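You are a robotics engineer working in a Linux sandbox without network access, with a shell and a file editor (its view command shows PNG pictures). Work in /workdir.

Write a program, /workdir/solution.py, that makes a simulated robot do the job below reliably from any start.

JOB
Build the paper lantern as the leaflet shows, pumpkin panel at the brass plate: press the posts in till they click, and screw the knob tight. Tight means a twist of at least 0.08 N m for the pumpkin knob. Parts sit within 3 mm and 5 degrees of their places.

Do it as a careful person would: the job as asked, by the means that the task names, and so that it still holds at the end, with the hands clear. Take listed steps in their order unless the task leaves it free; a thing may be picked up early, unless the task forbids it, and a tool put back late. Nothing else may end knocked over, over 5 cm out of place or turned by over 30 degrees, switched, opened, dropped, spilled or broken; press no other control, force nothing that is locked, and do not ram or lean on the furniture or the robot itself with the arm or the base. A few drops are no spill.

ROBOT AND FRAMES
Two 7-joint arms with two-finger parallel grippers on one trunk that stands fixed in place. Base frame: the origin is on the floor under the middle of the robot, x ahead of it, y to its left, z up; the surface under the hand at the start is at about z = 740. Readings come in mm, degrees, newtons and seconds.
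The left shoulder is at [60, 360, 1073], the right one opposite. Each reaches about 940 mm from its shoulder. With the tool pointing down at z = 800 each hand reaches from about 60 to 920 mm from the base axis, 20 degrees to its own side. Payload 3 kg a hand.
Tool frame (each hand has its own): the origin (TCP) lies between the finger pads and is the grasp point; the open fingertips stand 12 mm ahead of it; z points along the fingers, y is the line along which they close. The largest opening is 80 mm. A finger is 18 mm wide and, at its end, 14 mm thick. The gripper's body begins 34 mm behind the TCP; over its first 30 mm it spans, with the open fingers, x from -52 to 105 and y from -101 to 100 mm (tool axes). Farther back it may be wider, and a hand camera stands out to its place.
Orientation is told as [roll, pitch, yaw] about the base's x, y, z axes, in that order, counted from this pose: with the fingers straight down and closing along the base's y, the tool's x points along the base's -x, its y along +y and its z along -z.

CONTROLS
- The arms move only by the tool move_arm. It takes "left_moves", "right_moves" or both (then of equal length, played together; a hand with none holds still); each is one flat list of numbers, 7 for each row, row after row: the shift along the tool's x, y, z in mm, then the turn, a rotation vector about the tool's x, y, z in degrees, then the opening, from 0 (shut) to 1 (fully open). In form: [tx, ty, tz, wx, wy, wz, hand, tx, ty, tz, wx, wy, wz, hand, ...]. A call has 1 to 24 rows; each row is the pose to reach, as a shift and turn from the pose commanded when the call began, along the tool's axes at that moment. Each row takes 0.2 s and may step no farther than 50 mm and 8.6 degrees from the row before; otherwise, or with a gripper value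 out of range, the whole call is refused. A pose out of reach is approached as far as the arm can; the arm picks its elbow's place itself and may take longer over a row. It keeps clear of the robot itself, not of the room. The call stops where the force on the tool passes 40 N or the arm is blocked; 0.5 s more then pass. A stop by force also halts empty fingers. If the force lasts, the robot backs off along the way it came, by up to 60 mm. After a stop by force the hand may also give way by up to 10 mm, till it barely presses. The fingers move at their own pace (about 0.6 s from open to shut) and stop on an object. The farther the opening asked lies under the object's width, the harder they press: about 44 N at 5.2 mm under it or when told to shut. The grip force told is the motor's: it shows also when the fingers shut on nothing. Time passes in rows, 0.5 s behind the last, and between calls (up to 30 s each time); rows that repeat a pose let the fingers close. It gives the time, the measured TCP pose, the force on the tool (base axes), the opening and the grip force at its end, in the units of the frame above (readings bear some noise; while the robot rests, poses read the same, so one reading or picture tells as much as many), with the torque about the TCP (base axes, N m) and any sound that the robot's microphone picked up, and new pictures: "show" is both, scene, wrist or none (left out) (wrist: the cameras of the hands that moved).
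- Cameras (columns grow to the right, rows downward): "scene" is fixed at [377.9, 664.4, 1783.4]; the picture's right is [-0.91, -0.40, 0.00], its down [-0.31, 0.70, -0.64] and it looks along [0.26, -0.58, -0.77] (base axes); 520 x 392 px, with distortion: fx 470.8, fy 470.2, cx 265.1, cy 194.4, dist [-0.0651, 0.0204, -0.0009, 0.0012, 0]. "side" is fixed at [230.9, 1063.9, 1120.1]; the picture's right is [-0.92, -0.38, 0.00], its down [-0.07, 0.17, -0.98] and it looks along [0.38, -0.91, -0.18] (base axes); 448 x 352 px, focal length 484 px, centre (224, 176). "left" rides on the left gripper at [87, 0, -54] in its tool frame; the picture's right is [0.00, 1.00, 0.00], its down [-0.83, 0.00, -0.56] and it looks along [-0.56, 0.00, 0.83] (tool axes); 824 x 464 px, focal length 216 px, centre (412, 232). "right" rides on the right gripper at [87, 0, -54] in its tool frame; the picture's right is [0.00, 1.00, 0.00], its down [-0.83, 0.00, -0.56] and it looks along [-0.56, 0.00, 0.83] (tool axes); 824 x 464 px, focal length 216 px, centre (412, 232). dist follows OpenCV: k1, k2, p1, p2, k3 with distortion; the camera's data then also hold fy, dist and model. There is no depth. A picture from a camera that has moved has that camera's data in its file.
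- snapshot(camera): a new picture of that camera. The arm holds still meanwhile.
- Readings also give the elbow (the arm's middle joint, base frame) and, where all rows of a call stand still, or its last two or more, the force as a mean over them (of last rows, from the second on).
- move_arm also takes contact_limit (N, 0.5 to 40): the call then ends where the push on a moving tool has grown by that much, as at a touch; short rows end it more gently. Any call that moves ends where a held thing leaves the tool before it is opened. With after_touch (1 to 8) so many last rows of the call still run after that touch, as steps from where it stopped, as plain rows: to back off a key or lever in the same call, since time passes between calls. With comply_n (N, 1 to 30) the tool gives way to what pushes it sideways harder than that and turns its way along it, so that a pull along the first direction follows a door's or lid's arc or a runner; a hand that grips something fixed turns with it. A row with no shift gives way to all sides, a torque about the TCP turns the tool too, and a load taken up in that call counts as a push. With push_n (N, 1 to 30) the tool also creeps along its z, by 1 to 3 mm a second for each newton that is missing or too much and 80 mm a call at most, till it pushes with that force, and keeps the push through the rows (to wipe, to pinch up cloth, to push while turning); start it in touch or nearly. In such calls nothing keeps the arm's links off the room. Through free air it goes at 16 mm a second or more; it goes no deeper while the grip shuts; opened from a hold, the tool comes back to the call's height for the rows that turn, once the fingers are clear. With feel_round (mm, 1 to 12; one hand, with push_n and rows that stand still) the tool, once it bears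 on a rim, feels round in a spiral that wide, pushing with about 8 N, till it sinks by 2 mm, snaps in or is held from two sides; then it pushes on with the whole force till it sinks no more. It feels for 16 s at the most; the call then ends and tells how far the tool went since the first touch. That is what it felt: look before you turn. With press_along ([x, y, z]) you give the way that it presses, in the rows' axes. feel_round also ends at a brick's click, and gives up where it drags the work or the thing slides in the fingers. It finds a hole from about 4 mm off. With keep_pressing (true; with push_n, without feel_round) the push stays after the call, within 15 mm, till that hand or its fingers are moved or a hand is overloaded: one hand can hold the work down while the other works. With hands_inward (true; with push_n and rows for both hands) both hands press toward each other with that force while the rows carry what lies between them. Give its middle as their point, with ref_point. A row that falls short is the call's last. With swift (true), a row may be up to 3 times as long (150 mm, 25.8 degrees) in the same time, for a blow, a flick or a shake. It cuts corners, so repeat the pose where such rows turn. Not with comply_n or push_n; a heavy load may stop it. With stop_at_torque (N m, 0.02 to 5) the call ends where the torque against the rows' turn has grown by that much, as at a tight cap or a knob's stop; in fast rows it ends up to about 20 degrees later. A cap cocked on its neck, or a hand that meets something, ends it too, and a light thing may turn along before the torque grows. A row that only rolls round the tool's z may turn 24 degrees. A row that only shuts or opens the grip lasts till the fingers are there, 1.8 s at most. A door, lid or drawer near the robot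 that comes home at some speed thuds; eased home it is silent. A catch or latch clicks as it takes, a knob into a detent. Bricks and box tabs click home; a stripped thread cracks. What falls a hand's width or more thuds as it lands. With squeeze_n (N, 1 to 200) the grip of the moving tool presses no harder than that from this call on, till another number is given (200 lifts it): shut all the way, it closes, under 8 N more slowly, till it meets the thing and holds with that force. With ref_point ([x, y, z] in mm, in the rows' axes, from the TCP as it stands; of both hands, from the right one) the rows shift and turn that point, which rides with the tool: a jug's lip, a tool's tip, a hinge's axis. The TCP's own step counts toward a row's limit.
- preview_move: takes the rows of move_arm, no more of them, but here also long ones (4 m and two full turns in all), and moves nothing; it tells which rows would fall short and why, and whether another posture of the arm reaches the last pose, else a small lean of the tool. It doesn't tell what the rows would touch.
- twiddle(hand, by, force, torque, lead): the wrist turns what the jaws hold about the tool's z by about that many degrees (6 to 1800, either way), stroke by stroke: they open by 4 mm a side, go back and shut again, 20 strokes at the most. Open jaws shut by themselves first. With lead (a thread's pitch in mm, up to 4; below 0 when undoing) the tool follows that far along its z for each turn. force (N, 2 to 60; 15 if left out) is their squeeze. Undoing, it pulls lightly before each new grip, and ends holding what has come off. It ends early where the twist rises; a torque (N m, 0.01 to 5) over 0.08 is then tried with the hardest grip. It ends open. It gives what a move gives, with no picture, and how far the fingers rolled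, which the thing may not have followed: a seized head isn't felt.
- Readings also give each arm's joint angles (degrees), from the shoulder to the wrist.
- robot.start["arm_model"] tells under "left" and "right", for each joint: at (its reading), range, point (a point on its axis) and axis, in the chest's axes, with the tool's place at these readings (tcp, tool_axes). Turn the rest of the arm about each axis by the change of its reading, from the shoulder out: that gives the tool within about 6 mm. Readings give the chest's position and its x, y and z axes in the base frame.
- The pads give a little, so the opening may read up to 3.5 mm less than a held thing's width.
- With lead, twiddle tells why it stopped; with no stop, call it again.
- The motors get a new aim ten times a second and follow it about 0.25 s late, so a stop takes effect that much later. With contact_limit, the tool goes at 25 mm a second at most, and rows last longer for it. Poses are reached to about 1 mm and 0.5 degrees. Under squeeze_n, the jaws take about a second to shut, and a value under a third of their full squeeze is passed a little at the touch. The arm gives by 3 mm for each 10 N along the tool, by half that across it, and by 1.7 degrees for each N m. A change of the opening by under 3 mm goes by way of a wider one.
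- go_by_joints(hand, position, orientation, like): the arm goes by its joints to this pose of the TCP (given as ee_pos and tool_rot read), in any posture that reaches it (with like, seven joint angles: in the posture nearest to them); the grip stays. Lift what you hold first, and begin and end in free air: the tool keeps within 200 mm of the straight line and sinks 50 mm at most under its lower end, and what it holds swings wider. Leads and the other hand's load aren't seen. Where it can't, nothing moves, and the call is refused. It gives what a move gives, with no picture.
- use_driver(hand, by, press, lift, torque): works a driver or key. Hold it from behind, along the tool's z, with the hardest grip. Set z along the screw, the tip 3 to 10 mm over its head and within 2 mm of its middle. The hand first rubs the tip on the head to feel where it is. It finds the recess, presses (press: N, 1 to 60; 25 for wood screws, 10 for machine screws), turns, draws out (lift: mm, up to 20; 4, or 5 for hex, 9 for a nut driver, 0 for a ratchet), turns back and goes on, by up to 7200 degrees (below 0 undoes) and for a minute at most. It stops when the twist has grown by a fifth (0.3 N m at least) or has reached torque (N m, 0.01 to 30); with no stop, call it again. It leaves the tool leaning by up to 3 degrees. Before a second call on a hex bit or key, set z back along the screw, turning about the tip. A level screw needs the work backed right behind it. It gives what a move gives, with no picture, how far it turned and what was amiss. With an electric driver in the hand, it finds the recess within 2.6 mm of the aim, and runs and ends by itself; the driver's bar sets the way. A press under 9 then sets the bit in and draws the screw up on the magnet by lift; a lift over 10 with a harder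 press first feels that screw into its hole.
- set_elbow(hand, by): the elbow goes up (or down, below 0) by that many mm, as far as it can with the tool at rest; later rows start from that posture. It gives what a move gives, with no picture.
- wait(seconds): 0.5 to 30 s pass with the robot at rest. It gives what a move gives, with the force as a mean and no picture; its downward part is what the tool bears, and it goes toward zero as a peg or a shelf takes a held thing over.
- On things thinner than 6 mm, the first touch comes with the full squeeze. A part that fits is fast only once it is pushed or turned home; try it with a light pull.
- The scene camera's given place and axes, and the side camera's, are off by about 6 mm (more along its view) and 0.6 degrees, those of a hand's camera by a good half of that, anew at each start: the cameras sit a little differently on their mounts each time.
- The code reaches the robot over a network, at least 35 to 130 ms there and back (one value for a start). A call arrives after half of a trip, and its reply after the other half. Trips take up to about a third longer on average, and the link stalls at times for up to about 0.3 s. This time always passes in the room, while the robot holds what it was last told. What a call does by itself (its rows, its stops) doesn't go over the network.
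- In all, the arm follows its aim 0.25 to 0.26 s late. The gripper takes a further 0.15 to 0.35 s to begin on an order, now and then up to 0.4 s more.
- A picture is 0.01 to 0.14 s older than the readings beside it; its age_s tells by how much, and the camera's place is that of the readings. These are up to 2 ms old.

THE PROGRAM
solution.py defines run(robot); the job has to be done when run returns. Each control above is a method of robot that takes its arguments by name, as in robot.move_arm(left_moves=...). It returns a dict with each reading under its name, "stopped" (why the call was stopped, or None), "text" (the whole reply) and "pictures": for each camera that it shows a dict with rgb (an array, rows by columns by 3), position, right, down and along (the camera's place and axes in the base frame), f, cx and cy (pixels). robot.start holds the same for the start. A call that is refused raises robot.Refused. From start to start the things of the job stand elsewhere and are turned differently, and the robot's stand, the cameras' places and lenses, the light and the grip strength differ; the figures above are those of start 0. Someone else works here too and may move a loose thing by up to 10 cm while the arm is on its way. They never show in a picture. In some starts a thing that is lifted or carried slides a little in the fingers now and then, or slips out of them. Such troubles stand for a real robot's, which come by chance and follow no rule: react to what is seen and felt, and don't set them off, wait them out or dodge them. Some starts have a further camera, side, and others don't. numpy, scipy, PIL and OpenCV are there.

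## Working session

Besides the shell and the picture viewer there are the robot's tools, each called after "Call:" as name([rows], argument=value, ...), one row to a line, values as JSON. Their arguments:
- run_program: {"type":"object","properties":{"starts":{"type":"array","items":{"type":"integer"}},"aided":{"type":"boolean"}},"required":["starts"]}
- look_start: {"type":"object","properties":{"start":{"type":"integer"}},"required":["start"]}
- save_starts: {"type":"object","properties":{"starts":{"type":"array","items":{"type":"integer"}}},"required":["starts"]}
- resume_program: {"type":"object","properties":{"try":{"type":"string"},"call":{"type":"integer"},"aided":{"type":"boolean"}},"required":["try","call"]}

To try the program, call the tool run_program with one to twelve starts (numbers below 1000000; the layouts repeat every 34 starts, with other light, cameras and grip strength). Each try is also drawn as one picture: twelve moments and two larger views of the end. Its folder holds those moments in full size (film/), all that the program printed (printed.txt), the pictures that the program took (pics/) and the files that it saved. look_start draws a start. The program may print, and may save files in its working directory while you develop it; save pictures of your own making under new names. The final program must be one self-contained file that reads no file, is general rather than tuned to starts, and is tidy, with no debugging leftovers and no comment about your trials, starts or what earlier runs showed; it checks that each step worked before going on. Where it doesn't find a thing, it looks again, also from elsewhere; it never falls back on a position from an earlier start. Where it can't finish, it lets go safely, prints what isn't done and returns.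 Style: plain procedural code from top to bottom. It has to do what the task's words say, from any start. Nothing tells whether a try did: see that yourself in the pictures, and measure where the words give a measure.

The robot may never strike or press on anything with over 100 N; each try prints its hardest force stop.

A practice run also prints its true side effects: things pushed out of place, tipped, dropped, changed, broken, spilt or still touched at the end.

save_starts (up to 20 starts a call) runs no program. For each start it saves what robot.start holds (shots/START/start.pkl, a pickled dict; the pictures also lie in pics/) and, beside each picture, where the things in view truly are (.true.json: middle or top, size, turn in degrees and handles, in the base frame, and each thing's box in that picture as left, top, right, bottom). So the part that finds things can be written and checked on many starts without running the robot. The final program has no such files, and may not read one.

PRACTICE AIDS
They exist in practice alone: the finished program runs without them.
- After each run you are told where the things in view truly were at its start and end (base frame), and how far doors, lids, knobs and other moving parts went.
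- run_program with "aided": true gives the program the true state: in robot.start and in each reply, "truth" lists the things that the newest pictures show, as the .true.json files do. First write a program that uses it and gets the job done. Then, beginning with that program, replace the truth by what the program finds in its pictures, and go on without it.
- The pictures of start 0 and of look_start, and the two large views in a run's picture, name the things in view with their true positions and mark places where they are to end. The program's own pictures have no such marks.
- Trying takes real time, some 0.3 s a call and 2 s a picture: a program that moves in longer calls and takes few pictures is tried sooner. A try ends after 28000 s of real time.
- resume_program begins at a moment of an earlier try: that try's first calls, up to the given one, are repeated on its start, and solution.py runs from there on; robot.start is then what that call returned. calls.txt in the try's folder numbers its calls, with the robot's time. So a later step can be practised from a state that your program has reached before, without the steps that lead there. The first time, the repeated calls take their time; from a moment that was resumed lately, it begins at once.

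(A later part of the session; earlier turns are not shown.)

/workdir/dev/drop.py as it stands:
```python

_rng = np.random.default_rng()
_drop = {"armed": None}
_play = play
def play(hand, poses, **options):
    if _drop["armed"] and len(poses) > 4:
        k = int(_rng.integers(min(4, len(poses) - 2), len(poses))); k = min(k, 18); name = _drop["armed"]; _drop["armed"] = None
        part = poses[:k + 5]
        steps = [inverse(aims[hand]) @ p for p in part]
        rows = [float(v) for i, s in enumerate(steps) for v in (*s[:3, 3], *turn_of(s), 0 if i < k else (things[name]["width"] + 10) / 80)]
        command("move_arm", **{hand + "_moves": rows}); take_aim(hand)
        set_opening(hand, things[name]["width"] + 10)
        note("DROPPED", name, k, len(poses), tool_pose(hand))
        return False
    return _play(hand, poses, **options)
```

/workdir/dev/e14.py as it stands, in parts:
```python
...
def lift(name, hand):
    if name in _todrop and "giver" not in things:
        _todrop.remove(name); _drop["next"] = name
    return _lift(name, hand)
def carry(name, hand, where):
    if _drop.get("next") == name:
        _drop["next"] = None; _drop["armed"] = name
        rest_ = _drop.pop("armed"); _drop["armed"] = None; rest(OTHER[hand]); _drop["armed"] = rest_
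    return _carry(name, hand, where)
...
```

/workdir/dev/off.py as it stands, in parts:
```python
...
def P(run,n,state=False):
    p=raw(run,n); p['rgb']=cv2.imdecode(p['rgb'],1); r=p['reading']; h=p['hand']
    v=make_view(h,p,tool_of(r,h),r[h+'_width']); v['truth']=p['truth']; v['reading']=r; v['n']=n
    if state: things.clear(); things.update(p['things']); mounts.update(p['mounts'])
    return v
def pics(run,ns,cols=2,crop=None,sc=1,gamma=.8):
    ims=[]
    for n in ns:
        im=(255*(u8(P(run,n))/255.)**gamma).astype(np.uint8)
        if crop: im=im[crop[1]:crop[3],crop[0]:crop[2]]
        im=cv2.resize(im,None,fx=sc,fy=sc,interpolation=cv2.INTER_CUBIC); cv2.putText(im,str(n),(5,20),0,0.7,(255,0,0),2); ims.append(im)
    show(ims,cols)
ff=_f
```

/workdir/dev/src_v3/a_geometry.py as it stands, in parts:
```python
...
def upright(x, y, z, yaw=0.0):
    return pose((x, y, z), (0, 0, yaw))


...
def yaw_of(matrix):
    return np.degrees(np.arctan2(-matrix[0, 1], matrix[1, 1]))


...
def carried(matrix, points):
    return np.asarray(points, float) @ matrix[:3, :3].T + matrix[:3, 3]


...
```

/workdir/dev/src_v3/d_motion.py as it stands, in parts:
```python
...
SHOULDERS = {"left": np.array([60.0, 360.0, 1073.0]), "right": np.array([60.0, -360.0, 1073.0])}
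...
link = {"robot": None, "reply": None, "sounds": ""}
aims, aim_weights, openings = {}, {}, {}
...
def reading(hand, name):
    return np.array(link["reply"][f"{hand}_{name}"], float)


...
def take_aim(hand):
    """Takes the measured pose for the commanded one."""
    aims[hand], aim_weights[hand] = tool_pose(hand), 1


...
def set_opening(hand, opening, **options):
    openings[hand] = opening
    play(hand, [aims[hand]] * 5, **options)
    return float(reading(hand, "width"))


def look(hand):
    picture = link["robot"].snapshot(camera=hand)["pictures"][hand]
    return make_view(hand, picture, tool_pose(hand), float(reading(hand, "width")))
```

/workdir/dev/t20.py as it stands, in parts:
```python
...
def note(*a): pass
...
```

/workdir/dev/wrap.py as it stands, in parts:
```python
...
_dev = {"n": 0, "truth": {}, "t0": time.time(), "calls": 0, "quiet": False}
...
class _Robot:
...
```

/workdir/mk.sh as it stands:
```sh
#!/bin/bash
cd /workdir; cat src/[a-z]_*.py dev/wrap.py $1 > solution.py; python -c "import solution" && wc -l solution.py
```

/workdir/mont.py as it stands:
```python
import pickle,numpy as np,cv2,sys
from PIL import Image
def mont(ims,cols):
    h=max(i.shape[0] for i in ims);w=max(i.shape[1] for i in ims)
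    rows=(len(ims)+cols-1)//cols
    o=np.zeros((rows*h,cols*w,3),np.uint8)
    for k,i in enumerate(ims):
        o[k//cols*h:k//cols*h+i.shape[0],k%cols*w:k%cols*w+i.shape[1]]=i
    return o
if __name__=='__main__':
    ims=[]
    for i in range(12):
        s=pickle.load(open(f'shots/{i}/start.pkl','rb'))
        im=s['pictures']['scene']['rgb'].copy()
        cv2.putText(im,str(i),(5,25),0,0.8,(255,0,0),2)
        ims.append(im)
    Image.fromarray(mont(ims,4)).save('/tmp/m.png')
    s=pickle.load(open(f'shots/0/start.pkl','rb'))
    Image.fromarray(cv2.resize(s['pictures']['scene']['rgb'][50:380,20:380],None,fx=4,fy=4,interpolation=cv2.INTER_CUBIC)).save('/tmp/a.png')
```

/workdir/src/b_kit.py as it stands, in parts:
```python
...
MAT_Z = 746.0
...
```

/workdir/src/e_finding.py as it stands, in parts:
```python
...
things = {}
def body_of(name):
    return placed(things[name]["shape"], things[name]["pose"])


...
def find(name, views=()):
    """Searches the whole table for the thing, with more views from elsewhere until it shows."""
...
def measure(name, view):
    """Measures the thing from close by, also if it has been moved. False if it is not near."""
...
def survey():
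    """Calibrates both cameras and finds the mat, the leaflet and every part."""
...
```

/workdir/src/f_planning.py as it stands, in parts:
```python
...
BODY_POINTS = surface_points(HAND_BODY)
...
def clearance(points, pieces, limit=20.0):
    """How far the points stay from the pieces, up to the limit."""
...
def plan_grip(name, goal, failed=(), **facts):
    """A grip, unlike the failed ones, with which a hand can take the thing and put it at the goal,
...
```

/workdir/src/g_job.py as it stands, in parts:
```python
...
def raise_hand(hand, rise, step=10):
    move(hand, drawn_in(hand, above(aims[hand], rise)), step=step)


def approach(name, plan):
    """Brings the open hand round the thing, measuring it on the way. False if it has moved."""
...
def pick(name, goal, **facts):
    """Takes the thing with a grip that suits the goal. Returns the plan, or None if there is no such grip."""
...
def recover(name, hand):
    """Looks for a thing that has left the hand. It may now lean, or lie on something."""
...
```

Call:
run_program(starts=[10,11,28,29], aided=true)

```text
start 10: the program ran to its end; ended at 1147 s after 756 calls; force stops 0; side effects: none; picture: runs/026_start10/film.png
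truly, at the start (base frame, mm): battery tea light middle [743.0, -138.0, 764.0], turned -21.0 degrees; pumpkin lantern panel middle [795.0, 165.0, 800.0], turned -90.0 degrees; bat lantern panel middle [795.0, -305.0, 800.0], turned -90.0 degrees; leaf lantern panel middle [795.0, 295.0, 800.0], turned -90.0 degrees; acorn lantern panel middle [795.0, -175.0, 800.0], turned -90.0 degrees; lantern roof middle [694.0, -365.0, 771.0], turned -165.0 degrees; corner post middle [640.0, 335.0, 812.0], turned -90.0 degrees; corner post middle [640.0, 273.0, 812.0], turned -90.0 degrees; corner post middle [640.0, 211.0, 812.0], turned -90.0 degrees; corner post middle [640.0, 149.0, 812.0], turned -90.0 degrees; pumpkin knob middle [666.0, -137.0, 760.0], turned 135.0 degrees; lantern project board middle [710.0, -5.0, 754.0], turned -90.0 degrees; lantern foot middle [740.0, -5.0, 757.0], turned -90.0 degrees
truly, at the end (base frame, mm): battery tea light middle [713.0, 2.0, 780.0], turned -21.0 degrees; pumpkin lantern panel middle [667.0, 1.0, 816.0], turned -90.0 degrees; bat lantern panel middle [752.0, -150.0, 761.0], turned 13.0 degrees; leaf lantern panel middle [864.0, 270.0, 747.0], turned -96.0 degrees; acorn lantern panel middle [713.0, 48.0, 816.0], turned -180.0 degrees; lantern roof middle [694.0, -365.0, 771.0], turned -165.0 degrees; corner post middle [666.0, 48.0, 816.0], turned -90.0 degrees; corner post middle [666.0, -46.0, 816.0], turned -90.0 degrees; corner post middle [760.0, 49.0, 816.0], turned -89.0 degrees; corner post middle [760.0, -45.0, 816.0], turned -90.0 degrees; pumpkin knob middle [650.0, -156.0, 760.0], turned 126.0 degrees
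no hand can take the leaf panel as it lies
the bat panel can't be gripped
The lantern is built, and its knob is tight.
c172 p47 MOVED tea light; c206 p57 DROPPED acorn panel; c206 p57 LOST acorn panel; c293 p82 SLID acorn panel; c319 p87 DROPPED leaf panel; c319 p87 LOST leaf panel; c400 p110 WIDTH leaf panel; c407 p112 GONE leaf panel; c474 p130 STUCK leaf panel; c485 p133 MOVED bat panel; c489 p134 GONE bat panel; c525 p143 DROPPED bat panel; c525 p143 LOST bat panel; c604 p166 WIDTH bat panel; c608 p167 GONE bat panel; c693 p190 OFFER bat panel; c696 p191 GONE bat panel; c699 p192 GONE bat panel; c702 p193 GONE bat panel; c706 p194 GONE bat panel; c709 p195 GONE bat panel; c713 p196 GONE bat panel; c716 p19
real 1284 cpu 109 calls 756

start 11: the program ran to its end; ended at 1059 s after 695 calls; force stops 0; side effects: none; picture: runs/026_start11/film.png
truly, at the start (base frame, mm): battery tea light middle [767.0, -347.0, 764.0], turned 67.0 degrees; pumpkin lantern panel middle [795.0, 215.0, 800.0], turned -90.0 degrees; bat lantern panel middle [795.0, -255.0, 800.0], turned -90.0 degrees; leaf lantern panel middle [795.0, 345.0, 800.0], turned -90.0 degrees; acorn lantern panel middle [795.0, -125.0, 800.0], turned -90.0 degrees; lantern roof middle [697.0, -217.0, 771.0], turned 95.0 degrees; corner post middle [640.0, 385.0, 812.0], turned -90.0 degrees; corner post middle [640.0, 323.0, 812.0], turned -90.0 degrees; corner post middle [640.0, 261.0, 812.0], turned -90.0 degrees; corner post middle [640.0, 199.0, 812.0], turned -90.0 degrees; pumpkin knob middle [682.0, -88.0, 760.0], turned -77.0 degrees; lantern project board middle [710.0, 45.0, 754.0], turned -90.0 degrees; lantern foot middle [740.0, 45.0, 757.0], turned -90.0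 degrees
truly, at the end (base frame, mm): battery tea light middle [711.0, 42.0, 780.0], turned 38.0 degrees; pumpkin lantern panel middle [662.0, 41.0, 816.0], turned -90.0 degrees; bat lantern panel middle [747.0, -138.0, 757.0], turned -163.0 degrees; leaf lantern panel middle [718.0, 247.0, 754.0], turned -67.0 degrees; acorn lantern panel middle [710.0, 88.0, 816.0], turned -180.0 degrees; lantern roof middle [704.0, -217.0, 771.0], turned 96.0 degrees; corner post middle [662.0, 89.0, 816.0], turned -90.0 degrees; corner post middle [663.0, -5.0, 816.0], turned -90.0 degrees; corner post middle [756.0, 89.0, 816.0], turned -90.0 degrees; corner post middle [757.0, -5.0, 816.0], turned -90.0 degrees; pumpkin knob middle [688.0, -88.0, 760.0], turned -76.0 degrees
no hand can take the leaf panel as it lies
the bat panel can't be gripped
The lantern is built, and its knob is tight.
c130 p36 MISS post 3; c198 p54 DROPPED acorn panel; c198 p54 LOST acorn panel; c281 p79 SLID acorn panel; c306 p84 DROPPED leaf panel; c306 p84 LOST leaf panel; c372 p102 STUCK leaf panel; c387 p105 DROPPED bat panel; c387 p105 LOST bat panel; c467 p128 WIDTH bat panel; c482 p133 WIDTH bat panel; c498 p138 WIDTH bat panel; c514 p143 WIDTH bat panel; c530 p148 WIDTH bat panel; c545 p153 WIDTH bat panel; c560 p158 WIDTH bat panel; c562 p158 STUCK bat panel; c577 p161 DROPPED pumpkin panel; c577 p161 LOST pumpkin panel; c662 p182 OFFER pumpkin panel; c670 p185 TAKEN pumpkin panel
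real 1236 cpu 92 calls 695

start 28: the program ran to its end; ended at 1885 s after 1198 calls; force stops 1, the hardest at 40 N; side effects: none; picture: runs/026_start28/film.png
truly, at the start (base frame, mm): battery tea light middle [593.0, 56.0, 762.0], turned -167.0 degrees; pumpkin lantern panel middle [845.0, 165.0, 800.0], turned -90.0 degrees; bat lantern panel middle [845.0, -305.0, 800.0], turned -90.0 degrees; leaf lantern panel middle [845.0, 295.0, 800.0], turned -90.0 degrees; acorn lantern panel middle [845.0, -175.0, 800.0], turned -90.0 degrees; lantern roof middle [699.0, -365.0, 771.0], turned 81.0 degrees; corner post middle [690.0, 335.0, 812.0], turned -90.0 degrees; corner post middle [690.0, 273.0, 812.0], turned -90.0 degrees; corner post middle [690.0, 211.0, 812.0], turned -90.0 degrees; corner post middle [690.0, 149.0, 812.0], turned -90.0 degrees; pumpkin knob middle [745.0, -102.0, 760.0], turned -56.0 degrees; lantern project board middle [760.0, -5.0, 754.0], turned -90.0 degrees; lantern foot middle [790.0, -5.0, 757.0], turned -90.0 degrees
truly, at the end (base frame, mm): battery tea light middle [724.0, 5.0, 780.0], turned -161.0 degrees; pumpkin lantern panel middle [721.0, 121.0, 757.0], turned -179.0 degrees; bat lantern panel middle [801.0, -178.0, 763.0], turned -44.0 degrees; leaf lantern panel middle [756.0, 206.0, 754.0], turned -70.0 degrees; acorn lantern panel middle [784.0, -125.0, 760.0], turned 33.0 degrees; lantern roof middle [698.0, -364.0, 771.0], turned 80.0 degrees; corner post middle [674.0, 48.0, 816.0], turned -86.0 degrees; corner post middle [681.0, -46.0, 816.0], turned -86.0 degrees; corner post middle [768.0, 54.0, 816.0], turned -86.0 degrees; corner post middle [774.0, -40.0, 816.0],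 turned -86.0 degrees; pumpkin knob middle [740.0, -163.0, 760.0], turned 15.0 degrees
no hand can take the acorn panel as it lies
no hand can take the leaf panel as it lies
the bat panel can't be gripped
no hand can take the pumpkin panel as it lies
The lantern is built, and its knob is tight.
c105 p29 MISS post 1; c221 p61 DROPPED acorn panel; c221 p61 LOST acorn panel; c288 p79 STUCK acorn panel; c303 p82 DROPPED leaf panel; c303 p82 LOST leaf panel; c369 p100 STUCK leaf panel; c384 p103 DROPPED bat panel; c384 p103 LOST bat panel; c465 p126 WIDTH bat panel; c469 p127 GONE bat panel; c549 p150 WIDTH bat panel; c563 p155 WIDTH bat panel; c568 p156 MOVED bat panel; c583 p161 WIDTH bat panel; c598 p166 WIDTH bat panel; c600 p166 STUCK bat panel; c615 p169 DROPPED pumpkin panel; c615 p169 LOST pumpkin panel; c695 p192 WIDTH pumpkin panel; c703 p194 MOVED pumpkin panel; c712 p197 BLOCK
real 1993 cpu 181 calls 1198

start 29: the program ran to its end; ended at 908 s after 602 calls; force stops 0; side effects: none; picture: runs/026_start29/film.png
truly, at the start (base frame, mm): battery tea light middle [553.0, -193.0, 763.0], turned -15.0 degrees; pumpkin lantern panel middle [795.0, 115.0, 800.0], turned -90.0 degrees; bat lantern panel middle [795.0, -355.0, 800.0], turned -90.0 degrees; leaf lantern panel middle [795.0, 245.0, 800.0], turned -90.0 degrees; acorn lantern panel middle [795.0, -225.0, 800.0], turned -90.0 degrees; lantern roof middle [619.0, -336.0, 771.0], turned -84.0 degrees; corner post middle [640.0, 285.0, 812.0], turned -90.0 degrees; corner post middle [640.0, 223.0, 812.0], turned -90.0 degrees; corner post middle [640.0, 161.0, 812.0], turned -90.0 degrees; corner post middle [640.0, 99.0, 812.0], turned -90.0 degrees; pumpkin knob middle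 [745.0, -221.0, 760.0], turned 143.0 degrees
truly, at the end (base frame, mm): battery tea light middle [699.0, -34.0, 780.0], turned -11.0 degrees; pumpkin lantern panel middle [555.0, -56.0, 747.0], turned -108.0 degrees; bat lantern panel middle [703.0, -80.0, 816.0], turned -176.0 degrees; leaf lantern panel middle [717.0, 64.0, 756.0], turned 96.0 degrees; acorn lantern panel middle [697.0, 13.0, 816.0], turned -176.0 degrees; lantern roof middle [619.0, -336.0, 771.0], turned -84.0 degrees; corner post middle [650.0, 10.0, 816.0], turned -86.0 degrees; corner post middle [656.0, -84.0, 816.0], turned -86.0 degrees; corner post middle [744.0, 16.0, 816.0], turned -87.0 degrees; corner post middle [750.0, -78.0, 816.0], turned -86.0 degrees; pumpkin knob middle [745.0, -221.0, 760.0], turned 143.0 degrees
no hand can take the leaf panel as it lies
no hand can take the pumpkin panel as it lies
The lantern is built, and its knob is tight.
c193 p53 DROPPED acorn panel; c193 p53 LOST acorn panel; c299 p81 DROPPED leaf panel; c299 p81 LOST leaf panel; c365 p99 STUCK leaf panel; c380 p102 DROPPED bat panel; c380 p102 LOST bat panel; c463 p125 OFFER bat panel; c470 p128 MOVED bat panel; c474 p129 MOVED bat panel; c490 p135 GONE bat panel; c498 p138 TAKEN bat panel; c530 p144 DROPPED pumpkin panel; c530 p144 LOST pumpkin panel; c599 p162 STUCK pumpkin panel
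real 1078 cpu 92 calls 602
```

```bash
cd /workdir; for s in 10 11 28 29; do echo == $s; grep -E "panel" runs/026_start$s/log.txt | grep -E "plan |closed|WIDTH|DROPPED|STUCK|closer|OFFER|TAKEN|SLID" | cut -c1-150 | head -0; grep -E "pinched|scooped|plan .*panel|closed .*panel|DROPPED|STUCK|OFFER|TAKEN" runs/026_start$s/log.txt | cut -c1-140 | head -48; done
```

```text
== 10
291s c195 p54 plan acorn panel right 90 [ 794.77 -174.75  840.      0.     -0.28   90.36] 0 0 9.00 [ 0.  0. 94.] 0
301s c203 p57 closed acorn panel 2.4 <0.5 1.2 -0.7|0.2 0.1 -0.2>
307s c206 p57 DROPPED acorn panel 6 16 <747.9 -42.7 1007.0|-57.7 170.3 -0.2>
395s c273 p75 plan acorn panel right -90 [ 652.59 -165.59  796.38   23.97  -19.92  -39.88] 6 0 9.00 [  0.   0. 112.] 35
418s c283 p79 pinched 7.1 [-0.6 -0.6  3.1] 0
425s c286 p80 scooped 2.6 [ 0.5  0.6 -0.2] 0
426s c287 p80 closed acorn panel 1.7 <-0.5 -0.3 -0.2|-0.3 -0.1 -0.2>
474s c305 p84 plan leaf panel left 90 [794.97 294.94 840.    -0.    -0.19  89.45] 0 0 9.00 [ 0.  0. 94.] 0
491s c316 p87 closed leaf panel 2.5 <-1.2 0.1 -0.8|0.1 0.0 0.1>
496s c319 p87 DROPPED leaf panel 4 29 <789.2 237.1 1007.7|82.1 -159.7 -0.2>
582s c385 p105 plan leaf panel left 90 [804.71 245.17 776.88  -3.99 -29.29  81.88] -7 0 2.00 [ -0. -32. 112.] -45
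607s c396 p109 pinched 0.0 [0.4 0.2 0.7] 0
614s c399 p110 scooped 0.0 [ 0.6  0.1 -0.9] 0
615s c400 p110 closed leaf panel 0.0 <0.0 0.6 -0.8|0.3 -0.1 0.2>
619s c402 p110 plan leaf panel left 90 [805.13 245.99 775.91  -4.18 -29.72  81.74] -7 0 2.00 [ -0. -32. 112.] -45
722s c474 p130 STUCK leaf panel no hand can take the leaf panel as it lies
729s c478 p130 plan bat panel right -90 [ 795.35 -305.49  840.      0.     -0.43  -89.87] 0 0 9.00 [ 0.  0. 94.] 0
739s c486 p133 plan bat panel right -90 [ 794.45 -331.58  840.      0.     -0.07  -88.59] 0 0 9.00 [ 0.  0. 94.] 0
774s c512 p140 plan bat panel right 90 [ 795.04 -306.05  840.      0.     -0.28   90.25] 0 0 9.00 [ 0.  0. 94.] 0
787s c522 p143 closed bat panel 2.3 <0.8 -0.7 1.0|0.4 0.2 -0.0>
792s c525 p143 DROPPED bat panel 5 17 <757.3 -187.6 1010.8|-163.9 73.8 0.0>
879s c591 p161 plan bat panel right -90 [ 791.85 -143.74  782.34   -5.11   -3.45  107.7 ] 74 9.00 [-0. 45. 45.]
900s c600 p165 pinched 20.0 [0.4 0.2 3.3] 0
907s c603 p166 scooped 0.0 [0.1 0.9 0.1] 0
909s c604 p166 closed bat panel 0.0 <0.2 0.3 -0.1|-0.1 -0.1 0.1>
912s c606 p166 plan bat panel right -90 [ 791.91 -143.59  782.32   -5.01   -3.55  107.75] 74 9.00 [-0. 45. 45.]
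1010s c675 p185 plan bat panel right 90 [ 780.98 -130.05  778.36   -5.08    5.31  102.63] 68 9.00 [ -0. -45.  65.]
1026s c685 p189 pinched 18.1 [0.5 0.  2.2] 0
1033s c688 p190 scooped 0.7 [0. 0. 0.] 0
1034s c689 p190 closed bat panel 0.7 <0.3 -0.5 -0.5|0.1 0.1 -0.1>
1041s c693 p190 OFFER bat panel <613.2 -6.0 978.7|-101.0 101.0 41.7> [ -10.8   24.5   40.7  114.4   46.    34.9 -101.4] [ 256.2 -342.2 1334.
1041s c693 p190 plan bat panel left -90 [613.12  45.72 967.28 -45.3   -0.   -89.9 ] 0 0 9.00 [ 0.  0. 94.] 0
1048s c697 p191 plan bat panel left -90 [613.12  45.72 967.28 -45.3   -0.   -89.9 ] 0 0 9.00 [ 0.  0. 94.] 0
1051s c700 p192 plan bat panel left -90 [613.14  38.69 974.39 -45.3   -0.   -89.9 ] 0 0 9.00 [  0. -10.  94.] 0
1054s c703 p193 plan bat panel left -90 [613.1   52.75 960.17 -45.3   -0.   -89.9 ] 0 0 9.00 [-0. 10. 94.] 0
1059s c707 p194 plan bat panel left -90 [613.09  59.79 953.07 -45.3   -0.   -89.9 ] 0 0 9.00 [-0. 20. 94.] 0
1061s c710 p195 plan bat panel left -90 [613.16  35.92 985.72 -45.3   -0.   -89.9 ] 0 0 9.00 [  0. -20. 100.] 0
1066s c714 p196 plan bat panel left -90 [613.12  45.72 967.28 -45.3   -0.   -89.9 ] 0 0 9.00 [ 0.  0. 94.] 0
1069s c717 p197 STUCK bat panel the bat panel can't be gripped
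1100s c731 p199 plan pumpkin panel left -90 [794.62 164.86 840.    -0.    -0.15 -90.5 ] 0 0 9.00 [ 0.  0. 94.] 0
1113s c739 p202 closed pumpkin panel 2.3 <0.5 -0.1 -0.4|0.1 -0.1 0.2>
== 11
269s c187 p51 plan acorn panel right 90 [ 794.86 -125.12  840.     -0.     -0.19   89.98] 0 0 9.00 [ 0.  0. 94.] 0
279s c195 p54 closed acorn panel 2.3 <0.3 -0.6 0.2|0.1 0.2 -0.1>
285s c198 p54 DROPPED acorn panel 4 17 <762.0 -43.7 1008.8|-83.1 159.6 0.1>
367s c263 p72 plan acorn panel right 90 [732.12 -24.33 837.09   8.94   0.81   4.87] -7 0 4.00 [ -0. -24. 112.] -45
386s c272 p76 pinched 10.5 [ 1.  -0.2  0.2] 0
393s c275 p77 scooped 2.7 [ 0.4 -0.2  0.6] 0
394s c276 p77 closed acorn panel 2.0 <-0.2 -0.1 1.0|0.0 -0.1 0.1>
423s c293 p81 plan leaf panel left 90 [795.38 344.86 840.     0.     0.01  89.7 ] 0 0 9.00 [ 0.  0. 94.] 0
438s c303 p84 closed leaf panel 2.9 <1.1 0.6 0.3|0.3 0.2 -0.2>
446s c306 p84 DROPPED leaf panel 12 28 <773.7 184.1 1008.6|10.5 179.5 0.1>
533s c372 p102 STUCK leaf panel no hand can take the leaf panel as it lies
546s c376 p102 plan bat panel right -90 [ 795.09 -255.44  840.      0.     -0.34  -89.93] 0 0 9.00 [ 0.  0. 94.] 0
558s c384 p105 closed bat panel 2.4 <-1.2 0.3 -0.4|0.1 0.0 -0.3>
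563s c387 p105 DROPPED bat panel 5 17 <755.0 -138.6 1009.2|73.1 164.2 0.0>
650s c453 p123 plan bat panel right -90 [ 711.   -152.27  772.43    0.73   -1.59  124.44] -74 4.00 [-0. 45. 55.]
672s c463 p127 pinched 33.3 [-3.8 -1.2  1.5] 0
679s c466 p128 scooped 0.0 [ 0.8  0.3 -0.2] 0
681s c467 p128 closed bat panel 0.0 <1.4 0.4 -0.1|-0.2 -0.1 0.2>
684s c469 p128 plan bat panel right -90 [ 711.05 -152.22  772.19    1.18   -1.83  124.35] -74 4.00 [-0. 45. 55.]
700s c478 p132 pinched 33.8 [-5.7 -1.   2.1] 0
706s c481 p133 scooped 0.0 [ 1.6 -0.4  0.1] 0
708s c482 p133 closed bat panel 0.0 <0.3 -0.4 -0.2|0.1 -0.0 -0.1>
711s c484 p133 plan bat panel right -90 [ 703.9  -143.87  773.05    3.64   -7.66  119.2 ] -68 4.00 [-0. 45. 65.]
728s c494 p137 pinched 23.0 [-1.8 -0.9  1. ] 0
734s c497 p138 scooped 0.0 [-0.3 -0.1  0.6] 0
736s c498 p138 closed bat panel 0.0 <-0.3 0.1 0.3|-0.1 0.1 0.1>
740s c500 p138 plan bat panel right -90 [ 721.06 -156.92  772.25    0.44   -2.91  116.13] -74 2.00 [-0. 45. 45.]
756s c510 p142 pinched 35.2 [-6.6 -2.2  1.6] 0
762s c513 p143 scooped 0.2 [ 0.5 -0.4  0.4] 0
764s c514 p143 closed bat panel 0.2 <-0.0 -0.1 0.1|-0.1 -0.2 0.0>
768s c516 p143 plan bat panel right -90 [ 717.33 -158.77  773.72    2.48   -7.53  111.63] -68 4.00 [-0. 45. 45.]
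784s c526 p147 pinched 23.3 [-6.1 -1.4  2.2] 0
791s c529 p148 scooped 0.0 [-0.3 -0.3  0. ] 0
792s c530 p148 closed bat panel 0.0 <-0.5 0.8 0.2|-0.1 -0.1 -0.2>
796s c532 p148 plan bat panel right -90 [ 718.57 -157.47  773.56    2.06   -8.87  110.34] -68 4.00 [-0. 45. 45.]
811s c541 p152 pinched 23.2 [-7.4 -1.3  0.7] 0
818s c544 p153 scooped 0.0 [-0.1 -0.1  0.3] 0
820s c545 p153 closed bat panel 0.0 <-0.2 -0.1 1.2|0.1 -0.3 -0.1>
823s c547 p153 plan bat panel right -90 [ 720.13 -156.81  773.41    1.95   -8.91  109.4 ] -68 4.00 [-0. 45. 45.]
838s c556 p157 pinched 20.9 [-3.5 -0.7  2.2] 0
845s c559 p158 scooped 0.2 [-0.3 -1.4  0.5] 0
846s c560 p158 closed bat panel 0.2 <0.1 0.5 0.2|0.1 -0.0 -0.1>
850s c562 p158 STUCK bat panel the bat panel can't be gripped
857s c566 p158 plan pumpkin panel left -90 [795.06 214.93 840.    -0.    -0.01 -90.25] 0 0 9.00 [ 0.  0. 94.] 0
867s c574 p161 closed pumpkin panel 2.3 <0.3 -0.3 -0.6|-0.1 -0.1 -0.0>
873s c577 p161 DROPPED pumpkin panel 7 9 <662.4 46.2 1005.6|-125.6 -128.9 0.1>
971s c647 p179 plan pumpkin panel left -90 [700.23 -21.97 845.9    9.43 -12.42 -52.98] 0 9.00 [-0. 45. 65.]
993s c658 p182 closed pumpkin panel 2.2 <-1.3 0.3 0.3|0.3 -0.0 0.1>
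== 28
318s c210 p58 plan acorn panel right -90 [ 844.77 -185.32  840.      0.     -0.15  -89.89] 0 0 9.00 [  0. -10.  94.] 0
329s c218 p61 closed acorn panel 2.8 <0.2 0.1 0.1|-0.2 0.1 0.2>
337s c221 p61 DROPPED acorn panel 18 40 <768.2 -57.0 1009.4|-79.1 161.5 -0.4>
426s c288 p79 STUCK acorn panel no hand can take the acorn panel as it lies
440s c292 p79 plan leaf panel left 90 [845.   294.94 840.    -0.    -0.11  89.72] 0 0 9.00 [ 0.  0. 94.] 0
451s c300 p82 closed leaf panel 2.5 <-0.1 0.2 0.5|0.0 -0.1 -0.1>
458s c303 p82 DROPPED leaf panel 13 29 <801.1 137.4 1007.3|17.2 179.0 0.3>
549s c369 p100 STUCK leaf panel no hand can take the leaf panel as it lies
563s c373 p100 plan bat panel right 90 [ 844.98 -305.41  840.     -0.     -0.03   89.98] 0 0 9.00 [ 0.  0. 94.] 0
575s c381 p103 closed bat panel 2.7 <-0.6 0.1 1.1|-0.1 -0.0 0.2>
581s c384 p103 DROPPED bat panel 6 16 <773.0 -146.8 1009.8|-170.3 57.6 -0.1>
674s c451 p121 plan bat panel right -90 [ 831.86 -227.61  777.41   14.31    3.53   50.67] 74 4.00 [-0. 45. 35.]
699s c461 p125 pinched 18.7 [-0.8 -1.2  3.6] 0
706s c464 p126 scooped 0.0 [ 0.2 -0.2  0. ] 0
708s c465 p126 closed bat panel 0.0 <0.4 -0.1 -0.4|-0.2 -0.3 -0.1>
712s c467 p126 plan bat panel right -90 [ 832.07 -227.75  776.46   14.52    3.92   50.8 ] 74 4.00 [-0. 45. 35.]
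813s c536 p145 plan bat panel right -90 [ 830.31 -217.45  776.7    20.31    0.16   48.81] 68 4.00 [-0. 45. 45.]
830s c545 p149 pinched 23.2 [-1.  -0.3  1.1] 0
837s c548 p150 scooped 0.0 [-0.1 -0.2  0. ] 0
839s c549 p150 closed bat panel 0.0 <0.9 -0.4 0.5|-0.3 -0.1 -0.2>
843s c551 p150 plan bat panel right -90 [ 837.63 -209.63  778.24   20.92    0.82   48.98] 68 4.00 [-0. 45. 55.]
857s c559 p154 pinched 18.3 [-0.4 -5.7  0.2] 0
864s c562 p155 scooped 0.0 [ 0.5  0.5 -0.3] 0
866s c563 p155 closed bat panel 0.0 <-0.1 0.2 0.4|0.3 0.4 0.3>
870s c565 p155 plan bat panel right -90 [ 816.87 -230.94  770.33   23.52    6.71   49.97] 62 4.00 [-0. 45. 25.]
874s c569 p156 plan bat panel right -90 [ 799.35 -231.63  767.03   18.83    3.07   50.72] 68 4.00 [-0. 45. 13.]
891s c579 p160 pinched 25.7 [-0.3  0.8  1.7] 0
898s c582 p161 scooped 0.0 [ 0.1 -1.  -0.1] 0
900s c583 p161 closed bat panel 0.0 <1.6 -0.1 0.6|-0.2 -0.5 -0.4>
903s c585 p161 plan bat panel right -90 [ 817.12 -219.01  772.09   22.88    7.74   51.46] 62 4.00 [-0. 45. 35.]
920s c594 p165 pinched 18.4 [-0.7  0.4  1.7] 0
927s c597 p166 scooped 0.0 [ 0.7  0.3 -0.7] 0
928s c598 p166 closed bat panel 0.0 <1.4 -0.3 -0.3|0.4 -0.2 0.1>
932s c600 p166 STUCK bat panel the bat panel can't be gripped
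940s c604 p166 plan pumpkin panel left -90 [844.75 164.76 840.    -8.    -0.23 -90.32] 0 0 9.00 [ 0.  0. 94.] 0
951s c612 p169 closed pumpkin panel 2.6 <-0.8 0.0 0.6|0.2 -0.2 0.1>
957s c615 p169 DROPPED pumpkin panel 6 9 <677.0 14.7 1009.8|123.4 122.8 -8.5>
1049s c681 p187 plan pumpkin panel left -90 [654.89 188.09 771.34 -18.92  -5.95  12.17] -9 0 4.00 [ -0.  24. 112.] -68
1075s c691 p191 pinched 18.2 [-0.4  0.3  2. ] 0
1082s c694 p192 scooped 0.0 [ 0.2 -0.8  0.4] 0
1084s c695 p192 closed pumpkin panel 0.0 <-0.1 0.1 -0.5|-0.1 0.1 -0.1>
1087s c697 p192 plan pumpkin panel left -90 [655.8  181.   771.22 -12.93  -4.69  12.44] -10 0 4.00 [ -0.  24. 112.] -74
1098s c704 p194 plan pumpkin panel left -90 [669.11 175.63 771.45 -12.76  -4.94  13.9 ] -10 0 2.00 [ -0.  12. 112.] -74
1110s c713 p197 plan pumpkin panel left -90 [649.5  170.84 770.83 -12.79  -4.96  13.88] -10 0 2.00 [ -0.  32. 112.] -74
1126s c723 p201 pinched 24.4 [-0.5  2.   2.7] 0
1134s c726 p202 scooped 0.8 [-0.5 -0.5  0. ] 0
1136s c727 p202 closed pumpkin panel 0.8 <-0.9 -0.2 -0.6|0.1 -0.0 0.0>
1256s c807 p224 plan pumpkin panel left -90 [657.01 174.45 772.44 -21.74  -7.98  16.14] -9 0 4.00 [ -0.  24. 112.] -62
== 29
274s c182 p50 plan acorn panel right -90 [ 794.62 -225.21  840.      0.     -0.06  -89.87] 0 0 9.00 [ 0.  0. 94.] 0
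284s c190 p53 closed acorn panel 2.3 <0.2 -0.7 -0.4|0.1 0.1 -0.0>
292s c193 p53 DROPPED acorn panel 18 41 <743.5 -105.7 1008.4|-74.0 163.8 -0.2>
386s c260 p71 plan acorn panel right 90 [ 725.27 -111.81  837.17   -9.65  -13.18  204.22] 0 0 4.00 [ 0. 20. 94.] 0
402s c268 p74 closed acorn panel 2.8 <0.2 -0.5 0.4|-0.1 -0.3 -0.1>
431s c286 p78 plan leaf panel left 90 [795.48 244.9  840.    -0.    -0.02  89.73] 0 0 9.00 [ 0.  0. 94.] 0
444s c296 p81 closed leaf panel 2.5 <0.8 1.6 1.4|0.0 0.0 -0.0>
453s c299 p81 DROPPED leaf panel 16 28 <759.2 49.9 1009.7|54.3 171.6 0.3>
544s c365 p99 STUCK leaf panel no hand can take the leaf panel as it lies
557s c369 p99 plan bat panel right 90 [ 794.74 -355.18  840.     -0.     -0.01   89.99] 0 0 9.00 [ 0.  0. 94.] 0
568s c377 p102 closed bat panel 2.6 <0.1 -0.4 0.2|-0.1 0.2 -0.1>
575s c380 p102 DROPPED bat panel 15 17 <702.2 -81.1 1009.2|-179.8 -5.7 0.5>
668s c446 p120 plan bat panel right 90 [788.07 -88.17 830.99  10.63   1.25   6.1 ] -20 9.00 [ -0. -45.  45.]
687s c455 p124 pinched 4.7 [ 0.  -0.2  2.4] 0
694s c458 p125 scooped 3.0 [ 0.  -0.2  0.2] 0
696s c459 p125 closed bat panel 2.3 <1.0 -0.5 0.1|0.0 -0.2 -0.3>
703s c463 p125 OFFER bat panel <608.3 -55.3 976.0|-100.6 100.8 41.6> [ -13.7   19.8   38.   118.8   51.3   39.  -108.4] [ 237.4 -350.4 1348.
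703s c463 p125 plan bat panel left -90 [608.46  10.53 978.45 -44.68  -0.   -90.2 ] 0 0 9.00 [ 0.  0. 94.] 0
715s c471 p128 plan bat panel left -90 [609.01  12.54 980.43 -39.62   0.12 -90.27] 0 0 9.00 [ 0.  0. 94.] 0
720s c475 p129 plan bat panel left -90 [608.79   8.91 979.37 -50.86   0.08 -90.04] 0 0 9.00 [  0. -10.  94.] 0
730s c483 p132 plan bat panel left -90 [608.38  23.72 962.39 -48.72  -0.1  -89.9 ] 0 0 9.00 [-0. 10. 94.] 0
740s c491 p135 plan bat panel left -90 [608.53  28.82 956.97 -46.98  -0.08 -90.  ] 0 0 9.00 [-0. 20. 94.] 0
748s c498 p138 closed bat panel 2.7 <0.4 0.1 1.5|-0.1 -0.4 -0.0>
748s c498 p138 TAKEN bat panel [ 0.5  0.3 -0.4] [  22.6   19.8    1.3  115.6   67.7   45.8 -116.7] [ 231.9  285.4 1341.2]
783s c519 p141 plan pumpkin panel left -90 [795.05 114.69 840.    -0.    -0.22 -90.25] 0 0 9.00 [ 0.  0. 94.] 0
793s c527 p144 closed pumpkin panel 2.7 <-0.5 0.2 0.3|0.1 -0.1 0.0>
799s c530 p144 DROPPED pumpkin panel 7 9 <653.7 -36.1 1007.6|123.2 131.2 0.1>
894s c599 p162 STUCK pumpkin panel no hand can take the pumpkin panel as it lies
```

```bash
cd /workdir; cat > dev/e15.py <<'E'

_sets = [(5, 0.4), (12, 0.5), (30, 0.8)]
_count = {"n": int(_rng.integers(3))}
def scoop_test(name, plan):
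    hand = plan["hand"]; sq, step = _sets[_count["n"] % 3]; _count["n"] += 1
    ws = [set_opening(hand, 0, squeeze_n=sq)]; look(hand); fs = [reading(hand, "ft_force")[2]]
    for rise, k in ((4, 1), (4, 1), (8, 1), (12, 2), (24, 3), (58, 6)):
        raise_hand(hand, rise, step=step * k); ws.append(float(reading(hand, "width"))); fs.append(reading(hand, "ft_force")[2])
        if rise == 12: look(hand)
        if ws[-1] < 0.5: break
    w = set_opening(hand, 0, squeeze_n=60); look(hand)
    note("SCOOP", plan["scoop"], sq, step, w, ws, fs)
    return w > 1.2
def run(robot):
    robot = _Robot(robot)
    link.update(robot=robot, reply=robot.start)
    for hand in SHOULDERS: take_aim(hand); openings[hand] = 80
    survey()
    for name in ["acorn panel", "leaf panel", "bat panel", "pumpkin panel"]:
        try:
            plan = pick(name, None); hand = plan["hand"]; lift(name, hand)
            p = things[name]["taken_from"]
            carry(name, hand, upright(p[0, 3] - _rng.uniform(10, 40), p[1, 3] + _rng.uniform(-30, 30), MAT_Z + 160, _rng.uniform(60, 120) * (1 if plan["yaw"] * 0 == 0 else 1) + yaw_of(p) - 90))
            set_opening(hand, 14); recover(name, hand)
            for attempt in range(4):
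                t = things[name]
                plan = plan_grip(name, None, **t["top_grip"]) or plan_grip(name, None, **t["side_grip"])
                note("LIES", name, t["pose"][2, :3], plan and plan["scoop"])
                if plan is None or abs(plan["scoop"]) < 40: break
                if not approach(name, plan): raise_hand(plan["hand"], 45); continue
                ok = scoop_test(name, plan); set_opening(plan["hand"], 25); raise_hand(plan["hand"], 30)
                if ok or not measure(name, look(plan["hand"])): find(name)
        except Stuck as e: note("STUCK", name, str(e))
    print("; ".join(e for e in _dev.get("events", []) if "SCOOP" in e)[:600])
E
./mk.sh "dev/drop.py dev/e15.py"
```

```text
1492 solution.py
```

Call:
run_program(starts=[10,11,29], aided=true)

```text
start 10: the program ran to its end; ended at 960 s after 644 calls; force stops 0; side effects: none; picture: runs/027_start10/film.png
truly, at the start (base frame, mm): battery tea light middle [743.0, -138.0, 764.0], turned -21.0 degrees; pumpkin lantern panel middle [795.0, 165.0, 800.0], turned -90.0 degrees; bat lantern panel middle [795.0, -305.0, 800.0], turned -90.0 degrees; leaf lantern panel middle [795.0, 295.0, 800.0], turned -90.0 degrees; acorn lantern panel middle [795.0, -175.0, 800.0], turned -90.0 degrees; lantern roof middle [694.0, -365.0, 771.0], turned -165.0 degrees; corner post middle [640.0, 335.0, 812.0], turned -90.0 degrees; corner post middle [640.0, 273.0, 812.0], turned -90.0 degrees; corner post middle [640.0, 211.0, 812.0], turned -90.0 degrees; corner post middle [640.0, 149.0, 812.0], turned -90.0 degrees; pumpkin knob middle [666.0, -137.0, 760.0], turned 135.0 degrees; lantern project board middle [710.0, -5.0, 754.0], turned -90.0 degrees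; lantern foot middle [740.0, -5.0, 757.0], turned -90.0 degrees
truly, at the end (base frame, mm): battery tea light middle [721.0, -98.0, 764.0], turned -29.0 degrees; pumpkin lantern panel middle [810.0, 155.0, 767.0], turned -101.0 degrees; bat lantern panel middle [696.0, -233.0, 747.0], turned -143.0 degrees; leaf lantern panel middle [703.0, 328.0, 754.0], turned -99.0 degrees; acorn lantern panel middle [647.0, -101.0, 756.0], turned -94.0 degrees; lantern roof middle [694.0, -365.0, 771.0], turned -165.0 degrees; corner post middle [639.0, 335.0, 812.0], turned -92.0 degrees; corner post middle [640.0, 273.0, 812.0], turned -90.0 degrees; corner post middle [640.0, 211.0, 812.0], turned -90.0 degrees; corner post middle [640.0, 149.0, 812.0], turned -90.0 degrees; pumpkin knob middle [665.0, -158.0, 760.0], turned 125.0 degrees; lantern leaflet middle [998.0, 49.0, 873.0], turned -94.0 degrees; lantern foot middle [740.0, -5.0, 757.0], turned -90.0 degrees; lantern project board middle [710.0, -5.0, 754.0], turned -90.0 degrees
c153 p41 SCOOP -45 5; c244 p67 SCOOP 74 12; c576 p157 SCOOP 68 30

start 11: the program ran to its end; ended at 706 s after 489 calls; force stops 0; side effects: none; picture: runs/027_start11/film.png
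truly, at the start (base frame, mm): battery tea light middle [767.0, -347.0, 764.0], turned 67.0 degrees; pumpkin lantern panel middle [795.0, 215.0, 800.0], turned -90.0 degrees; bat lantern panel middle [795.0, -255.0, 800.0], turned -90.0 degrees; leaf lantern panel middle [795.0, 345.0, 800.0], turned -90.0 degrees; acorn lantern panel middle [795.0, -125.0, 800.0], turned -90.0 degrees; lantern roof middle [697.0, -217.0, 771.0], turned 95.0 degrees; corner post middle [640.0, 385.0, 812.0], turned -90.0 degrees; corner post middle [640.0, 323.0, 812.0], turned -90.0 degrees; corner post middle [640.0, 261.0, 812.0], turned -90.0 degrees; corner post middle [640.0, 199.0, 812.0], turned -90.0 degrees; pumpkin knob middle [682.0, -88.0, 760.0], turned -77.0 degrees; lantern project board middle [710.0, 45.0, 754.0], turned -90.0 degrees; lantern foot middle [740.0, 45.0, 757.0], turned -90.0 degrees
truly, at the end (base frame, mm): battery tea light middle [767.0, -347.0, 764.0], turned 67.0 degrees; pumpkin lantern panel middle [763.0, 191.0, 800.0], turned -73.0 degrees; bat lantern panel middle [771.0, -236.0, 800.0], turned -86.0 degrees; leaf lantern panel middle [809.0, 355.0, 768.0], turned -104.0 degrees; acorn lantern panel middle [688.0, -111.0, 767.0], turned -99.0 degrees; lantern roof middle [697.0, -219.0, 771.0], turned 95.0 degrees; corner post middle [640.0, 385.0, 812.0], turned -90.0 degrees; corner post middle [640.0, 323.0, 812.0], turned -90.0 degrees; corner post middle [640.0, 261.0, 812.0], turned -90.0 degrees; corner post middle [640.0, 199.0, 812.0], turned -90.0 degrees; pumpkin knob middle [682.0, -88.0, 760.0], turned -76.0 degrees; lantern project board middle [710.0, 45.0, 754.0], turned -90.0 degrees; lantern foot middle [740.0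, 45.0, 757.0], turned -90.0 degrees
c146 p40 SCOOP -45 12; c168 p47 SCOOP -45 30; c249 p71 SCOOP -68 5

start 29: the program ran to its end; ended at 690 s after 465 calls; force stops 0; side effects: none; picture: runs/027_start29/film.png
truly, at the start (base frame, mm): battery tea light middle [553.0, -193.0, 763.0], turned -15.0 degrees; pumpkin lantern panel middle [795.0, 115.0, 800.0], turned -90.0 degrees; bat lantern panel middle [795.0, -355.0, 800.0], turned -90.0 degrees; leaf lantern panel middle [795.0, 245.0, 800.0], turned -90.0 degrees; acorn lantern panel middle [795.0, -225.0, 800.0], turned -90.0 degrees; lantern roof middle [619.0, -336.0, 771.0], turned -84.0 degrees; corner post middle [640.0, 285.0, 812.0], turned -90.0 degrees; corner post middle [640.0, 223.0, 812.0], turned -90.0 degrees; corner post middle [640.0, 161.0, 812.0], turned -90.0 degrees; corner post middle [640.0, 99.0, 812.0], turned -90.0 degrees; pumpkin knob middle [745.0, -221.0, 760.0], turned 143.0 degrees
truly, at the end (base frame, mm): battery tea light middle [553.0, -193.0, 763.0], turned -15.0 degrees; pumpkin lantern panel middle [810.0, 122.0, 768.0], turned -96.0 degrees; bat lantern panel middle [843.0, -471.0, 746.0], turned -165.0 degrees; leaf lantern panel middle [709.0, 259.0, 754.0], turned -115.0 degrees; acorn lantern panel middle [724.0, -323.0, 751.0], turned -113.0 degrees; lantern roof middle [619.0, -336.0, 771.0], turned -84.0 degrees; corner post middle [640.0, 285.0, 812.0], turned -90.0 degrees; corner post middle [640.0, 223.0, 812.0], turned -90.0 degrees; corner post middle [640.0, 161.0, 812.0], turned -90.0 degrees; corner post middle [640.0, 99.0, 812.0], turned -90.0 degrees; pumpkin knob middle [749.0, -252.0, 760.0], turned 146.0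 degrees; lantern leaflet middle [977.0, -48.0, 873.0], turned -91.0 degrees; lantern foot middle [740.0, -55.0, 757.0], turned -90.0 degrees; lantern project board middle [710.0, -55.0, 754.0], turned -90.0 degrees; letter o block middle [815.0, 165.0, 498.0], turned -90.0 degrees; letter p block middle [815.0, 105.0, 498.0], turned -90.0 degrees
c151 p41 SCOOP -68 30
```

```bash
cd /workdir; for s in 10 11 29; do echo == $s; grep -E "SCOOP|LIES|STUCK" runs/027_start$s/log.txt | cut -c1-170 ; done
```

```text
== 10
207s c132 p35 LIES acorn panel [-0.9  -0.42  0.12] -45
258s c153 p41 SCOOP -45 5 0.40 2.00 [10.80 8.50 7.60 6.70 6.00 3.80 2.70] [1.50 1.50 1.90 0.50 -0.80 0.40 -0.30]
353s c222 p59 LIES acorn panel [-0.98 -0.03 -0.18] 74
372s c231 p62 LIES acorn panel [-0.98 -0.02 -0.18] 74
391s c244 p67 SCOOP 74 12 0.50 0.00 [0.00 0.00] [2.70 0.30]
481s c312 p86 LIES acorn panel [-0.98 -0.21 -0.  ] -68
611s c401 p110 LIES leaf panel [-0.99  0.02  0.12] None
729s c484 p131 LIES bat panel [-1.    0.02  0.  ] None
843s c563 p152 LIES pumpkin panel [1.   0.01 0.  ] 68
870s c576 p157 SCOOP 68 30 0.80 0.00 [0.00 0.00] [0.50 0.10]
960s c644 p176 LIES pumpkin panel [-0.93 -0.08 -0.36] None
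== 11
201s c131 p35 LIES acorn panel [-0.95 -0.    0.3 ] -45
230s c146 p40 SCOOP -45 12 0.50 0.00 [7.70 5.60 2.10 0.00] [1.10 0.30 -0.60 -0.10]
233s c149 p41 LIES acorn panel [-0.96  0.03  0.28] -45
261s c168 p47 SCOOP -45 30 0.80 0.00 [8.40 7.80 7.00 5.70 4.20 2.10 0.00] [3.00 3.50 2.50 2.40 2.20 0.60 -0.40]
349s c237 p66 LIES acorn panel [0.89 0.47 0.  ] -68
376s c249 p71 SCOOP -68 5 0.40 0.00 [23.20 0.00] [1.10 -0.30]
469s c317 p90 LIES acorn panel [-0.91 -0.41 -0.05] -68
604s c415 p117 LIES leaf panel [-0.93 -0.1  -0.36] None
655s c452 p126 LIES bat panel [ 0.03 -0.    1.  ] 0
706s c489 p135 LIES pumpkin panel [ 0.01 -0.    1.  ] 0
== 29
205s c133 p35 LIES acorn panel [ 0.94  0.   -0.35] -68
244s c151 p41 SCOOP -68 30 0.80 1.60 [16.40 15.10 13.90 10.50 8.30 4.30 1.60] [5.30 3.80 3.00 4.40 2.90 -0.20 0.00]
332s c218 p59 LIES acorn panel [-1.    0.01  0.05] None
450s c301 p80 LIES leaf panel [ 0.99 -0.04  0.1 ] None
570s c384 p101 LIES bat panel [-1.    0.01 -0.08] None
690s c465 p122 LIES pumpkin panel [-0.93 -0.05 -0.37] None
```

```bash
cd /workdir; grep -n -B6 -A3 -iE ">>.*(40 N|force on the tool|passed)" runs/026_start28/log.txt | cut -c1-220 | head -40; grep -h "closed .* panel" runs/019*/log.txt runs/020*/log.txt 2>/dev/null | awk '{print $7}' | sort -n | uniq -c | tr '\n' ';'
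```

```text
449-1338s c851 p239 scooped 5.5 [ 0.7 -0.3  0.4] 0
450-1340s c852 p239 closed pumpkin panel 0.1 <1.1 -0.6 -0.7|-0.2 -0.1 -0.5>
451-1340s c852 p239 WIDTH pumpkin panel
452-1344s c854 p239 plan pumpkin panel left -90 [655.72 169.83 774.39 -24.32 -10.41  17.2 ] -8 0 4.00 [ -0.  24. 112.] -55
453-1347s c857 p240 measure pumpkin panel <712.9 78.5 752.8|-74.2 55.7 82.5> 1.00 1.00
454-1352s c860 p241 measure pumpkin panel <712.7 78.1 752.9|-74.5 55.6 82.0> 0.95 1.00
455:      >> stopped in row 4 (left hand): the force on the tool passed its limit at 40 N (the readings are from after the stop); the commanded pose is now the measured one
456-      TRUE p242 corner post (678.0, -40.0, 816.0) -88.0 0
457-1354s c862 p242 measure pumpkin panel <712.0 77.8 752.7|-74.5 55.3 82.8> 0.96 0.98
458-1354s c862 p242 BLOCKED pumpkin panel
      1 2.1;      3 2.2;     10 2.3;     16 2.4;     22 2.5;     13 2.6;     17 2.7;      6 2.8;      4 2.9;      1 3.0;
```

```bash
cd /workdir; grep -n "TRUE.*\(post\|foot\)" runs/026_start28/log.txt | sed -n '20,60p' | cut -c1-120 | tail -22; cd dev; python - <<'E'
from off import *
v=P((26,28),242,state=True)
print(ff(things['foot']['pose']), ff(v['tool']), v['reading']['left_ft_force'], v['reading']['left_ft_torque'])
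v1=P((26,28),241); print(ff(v1['tool']))
pts=carried(v['tool'],BODY_POINTS)
print(clearance(pts,body_of('foot')))
for k in things:
    if 'pose' in things[k] and things[k]['shape']: print(k, round(clearance(pts,body_of(k)),1), end='; ')
pics((26,28),[241,242],cols=2)
E
```

```text
314:      TRUE p154 corner post (768.0, -33.0, 816.0) -90.0 0
417:      TRUE p228 corner post (674.0, 58.0, 816.0) -89.0 0
418:      TRUE p228 corner post (676.0, -36.0, 816.0) -89.0 0
419:      TRUE p228 corner post (768.0, 59.0, 816.0) -89.0 0
420:      TRUE p228 corner post (770.0, -35.0, 816.0) -89.0 0
430:      TRUE p233 corner post (674.0, 55.0, 816.0) -88.0 0
431:      TRUE p233 corner post (677.0, -39.0, 816.0) -88.0 0
432:      TRUE p233 corner post (771.0, -36.0, 816.0) -88.0 0
433:      TRUE p233 lantern foot (722.0, 10.0, 757.0) -88.0 0
444:      TRUE p238 corner post (768.0, 57.0, 816.0) -88.0 0
445:      TRUE p238 lantern foot (723.0, 9.0, 757.0) -88.0 0
456:      TRUE p242 corner post (678.0, -40.0, 816.0) -88.0 0
465:      TRUE p246 corner post (674.0, 51.0, 816.0) -87.0 0
466:      TRUE p246 corner post (679.0, -42.0, 816.0) -87.0 0
467:      TRUE p246 corner post (773.0, -38.0, 816.0) -87.0 0
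468:      TRUE p246 lantern foot (723.0, 7.0, 757.0) -87.0 0
522:      TRUE p283 corner post (674.0, 49.0, 816.0) -87.0 0
523:      TRUE p283 corner post (680.0, -45.0, 816.0) -86.0 0
524:      TRUE p283 corner post (768.0, 55.0, 816.0) -87.0 0
525:      TRUE p283 corner post (774.0, -39.0, 816.0) -87.0 0
526:      TRUE p283 lantern foot (724.0, 5.0, 757.0) -87.0 0
571:      TRUE p318 corner post (681.0, -46.0, 816.0) -86.0 0
<720.9 13.4 746.0|0.0 0.0 0.3> <663.5 169.9 771.8|-20.2 168.4 -41.4> [-1.4, 0.6, -0.6] [0.0, -0.01, 0.02]
<661.8 179.2 790.5|-21.0 168.8 -41.0>
20.0
foot 20.0; acorn panel 20.0; leaf panel 20.0; bat panel 20.0; pumpkin panel 20.0; roof 20.0; knob 20.0; stands 16.6; leaflet 20.0; 
```

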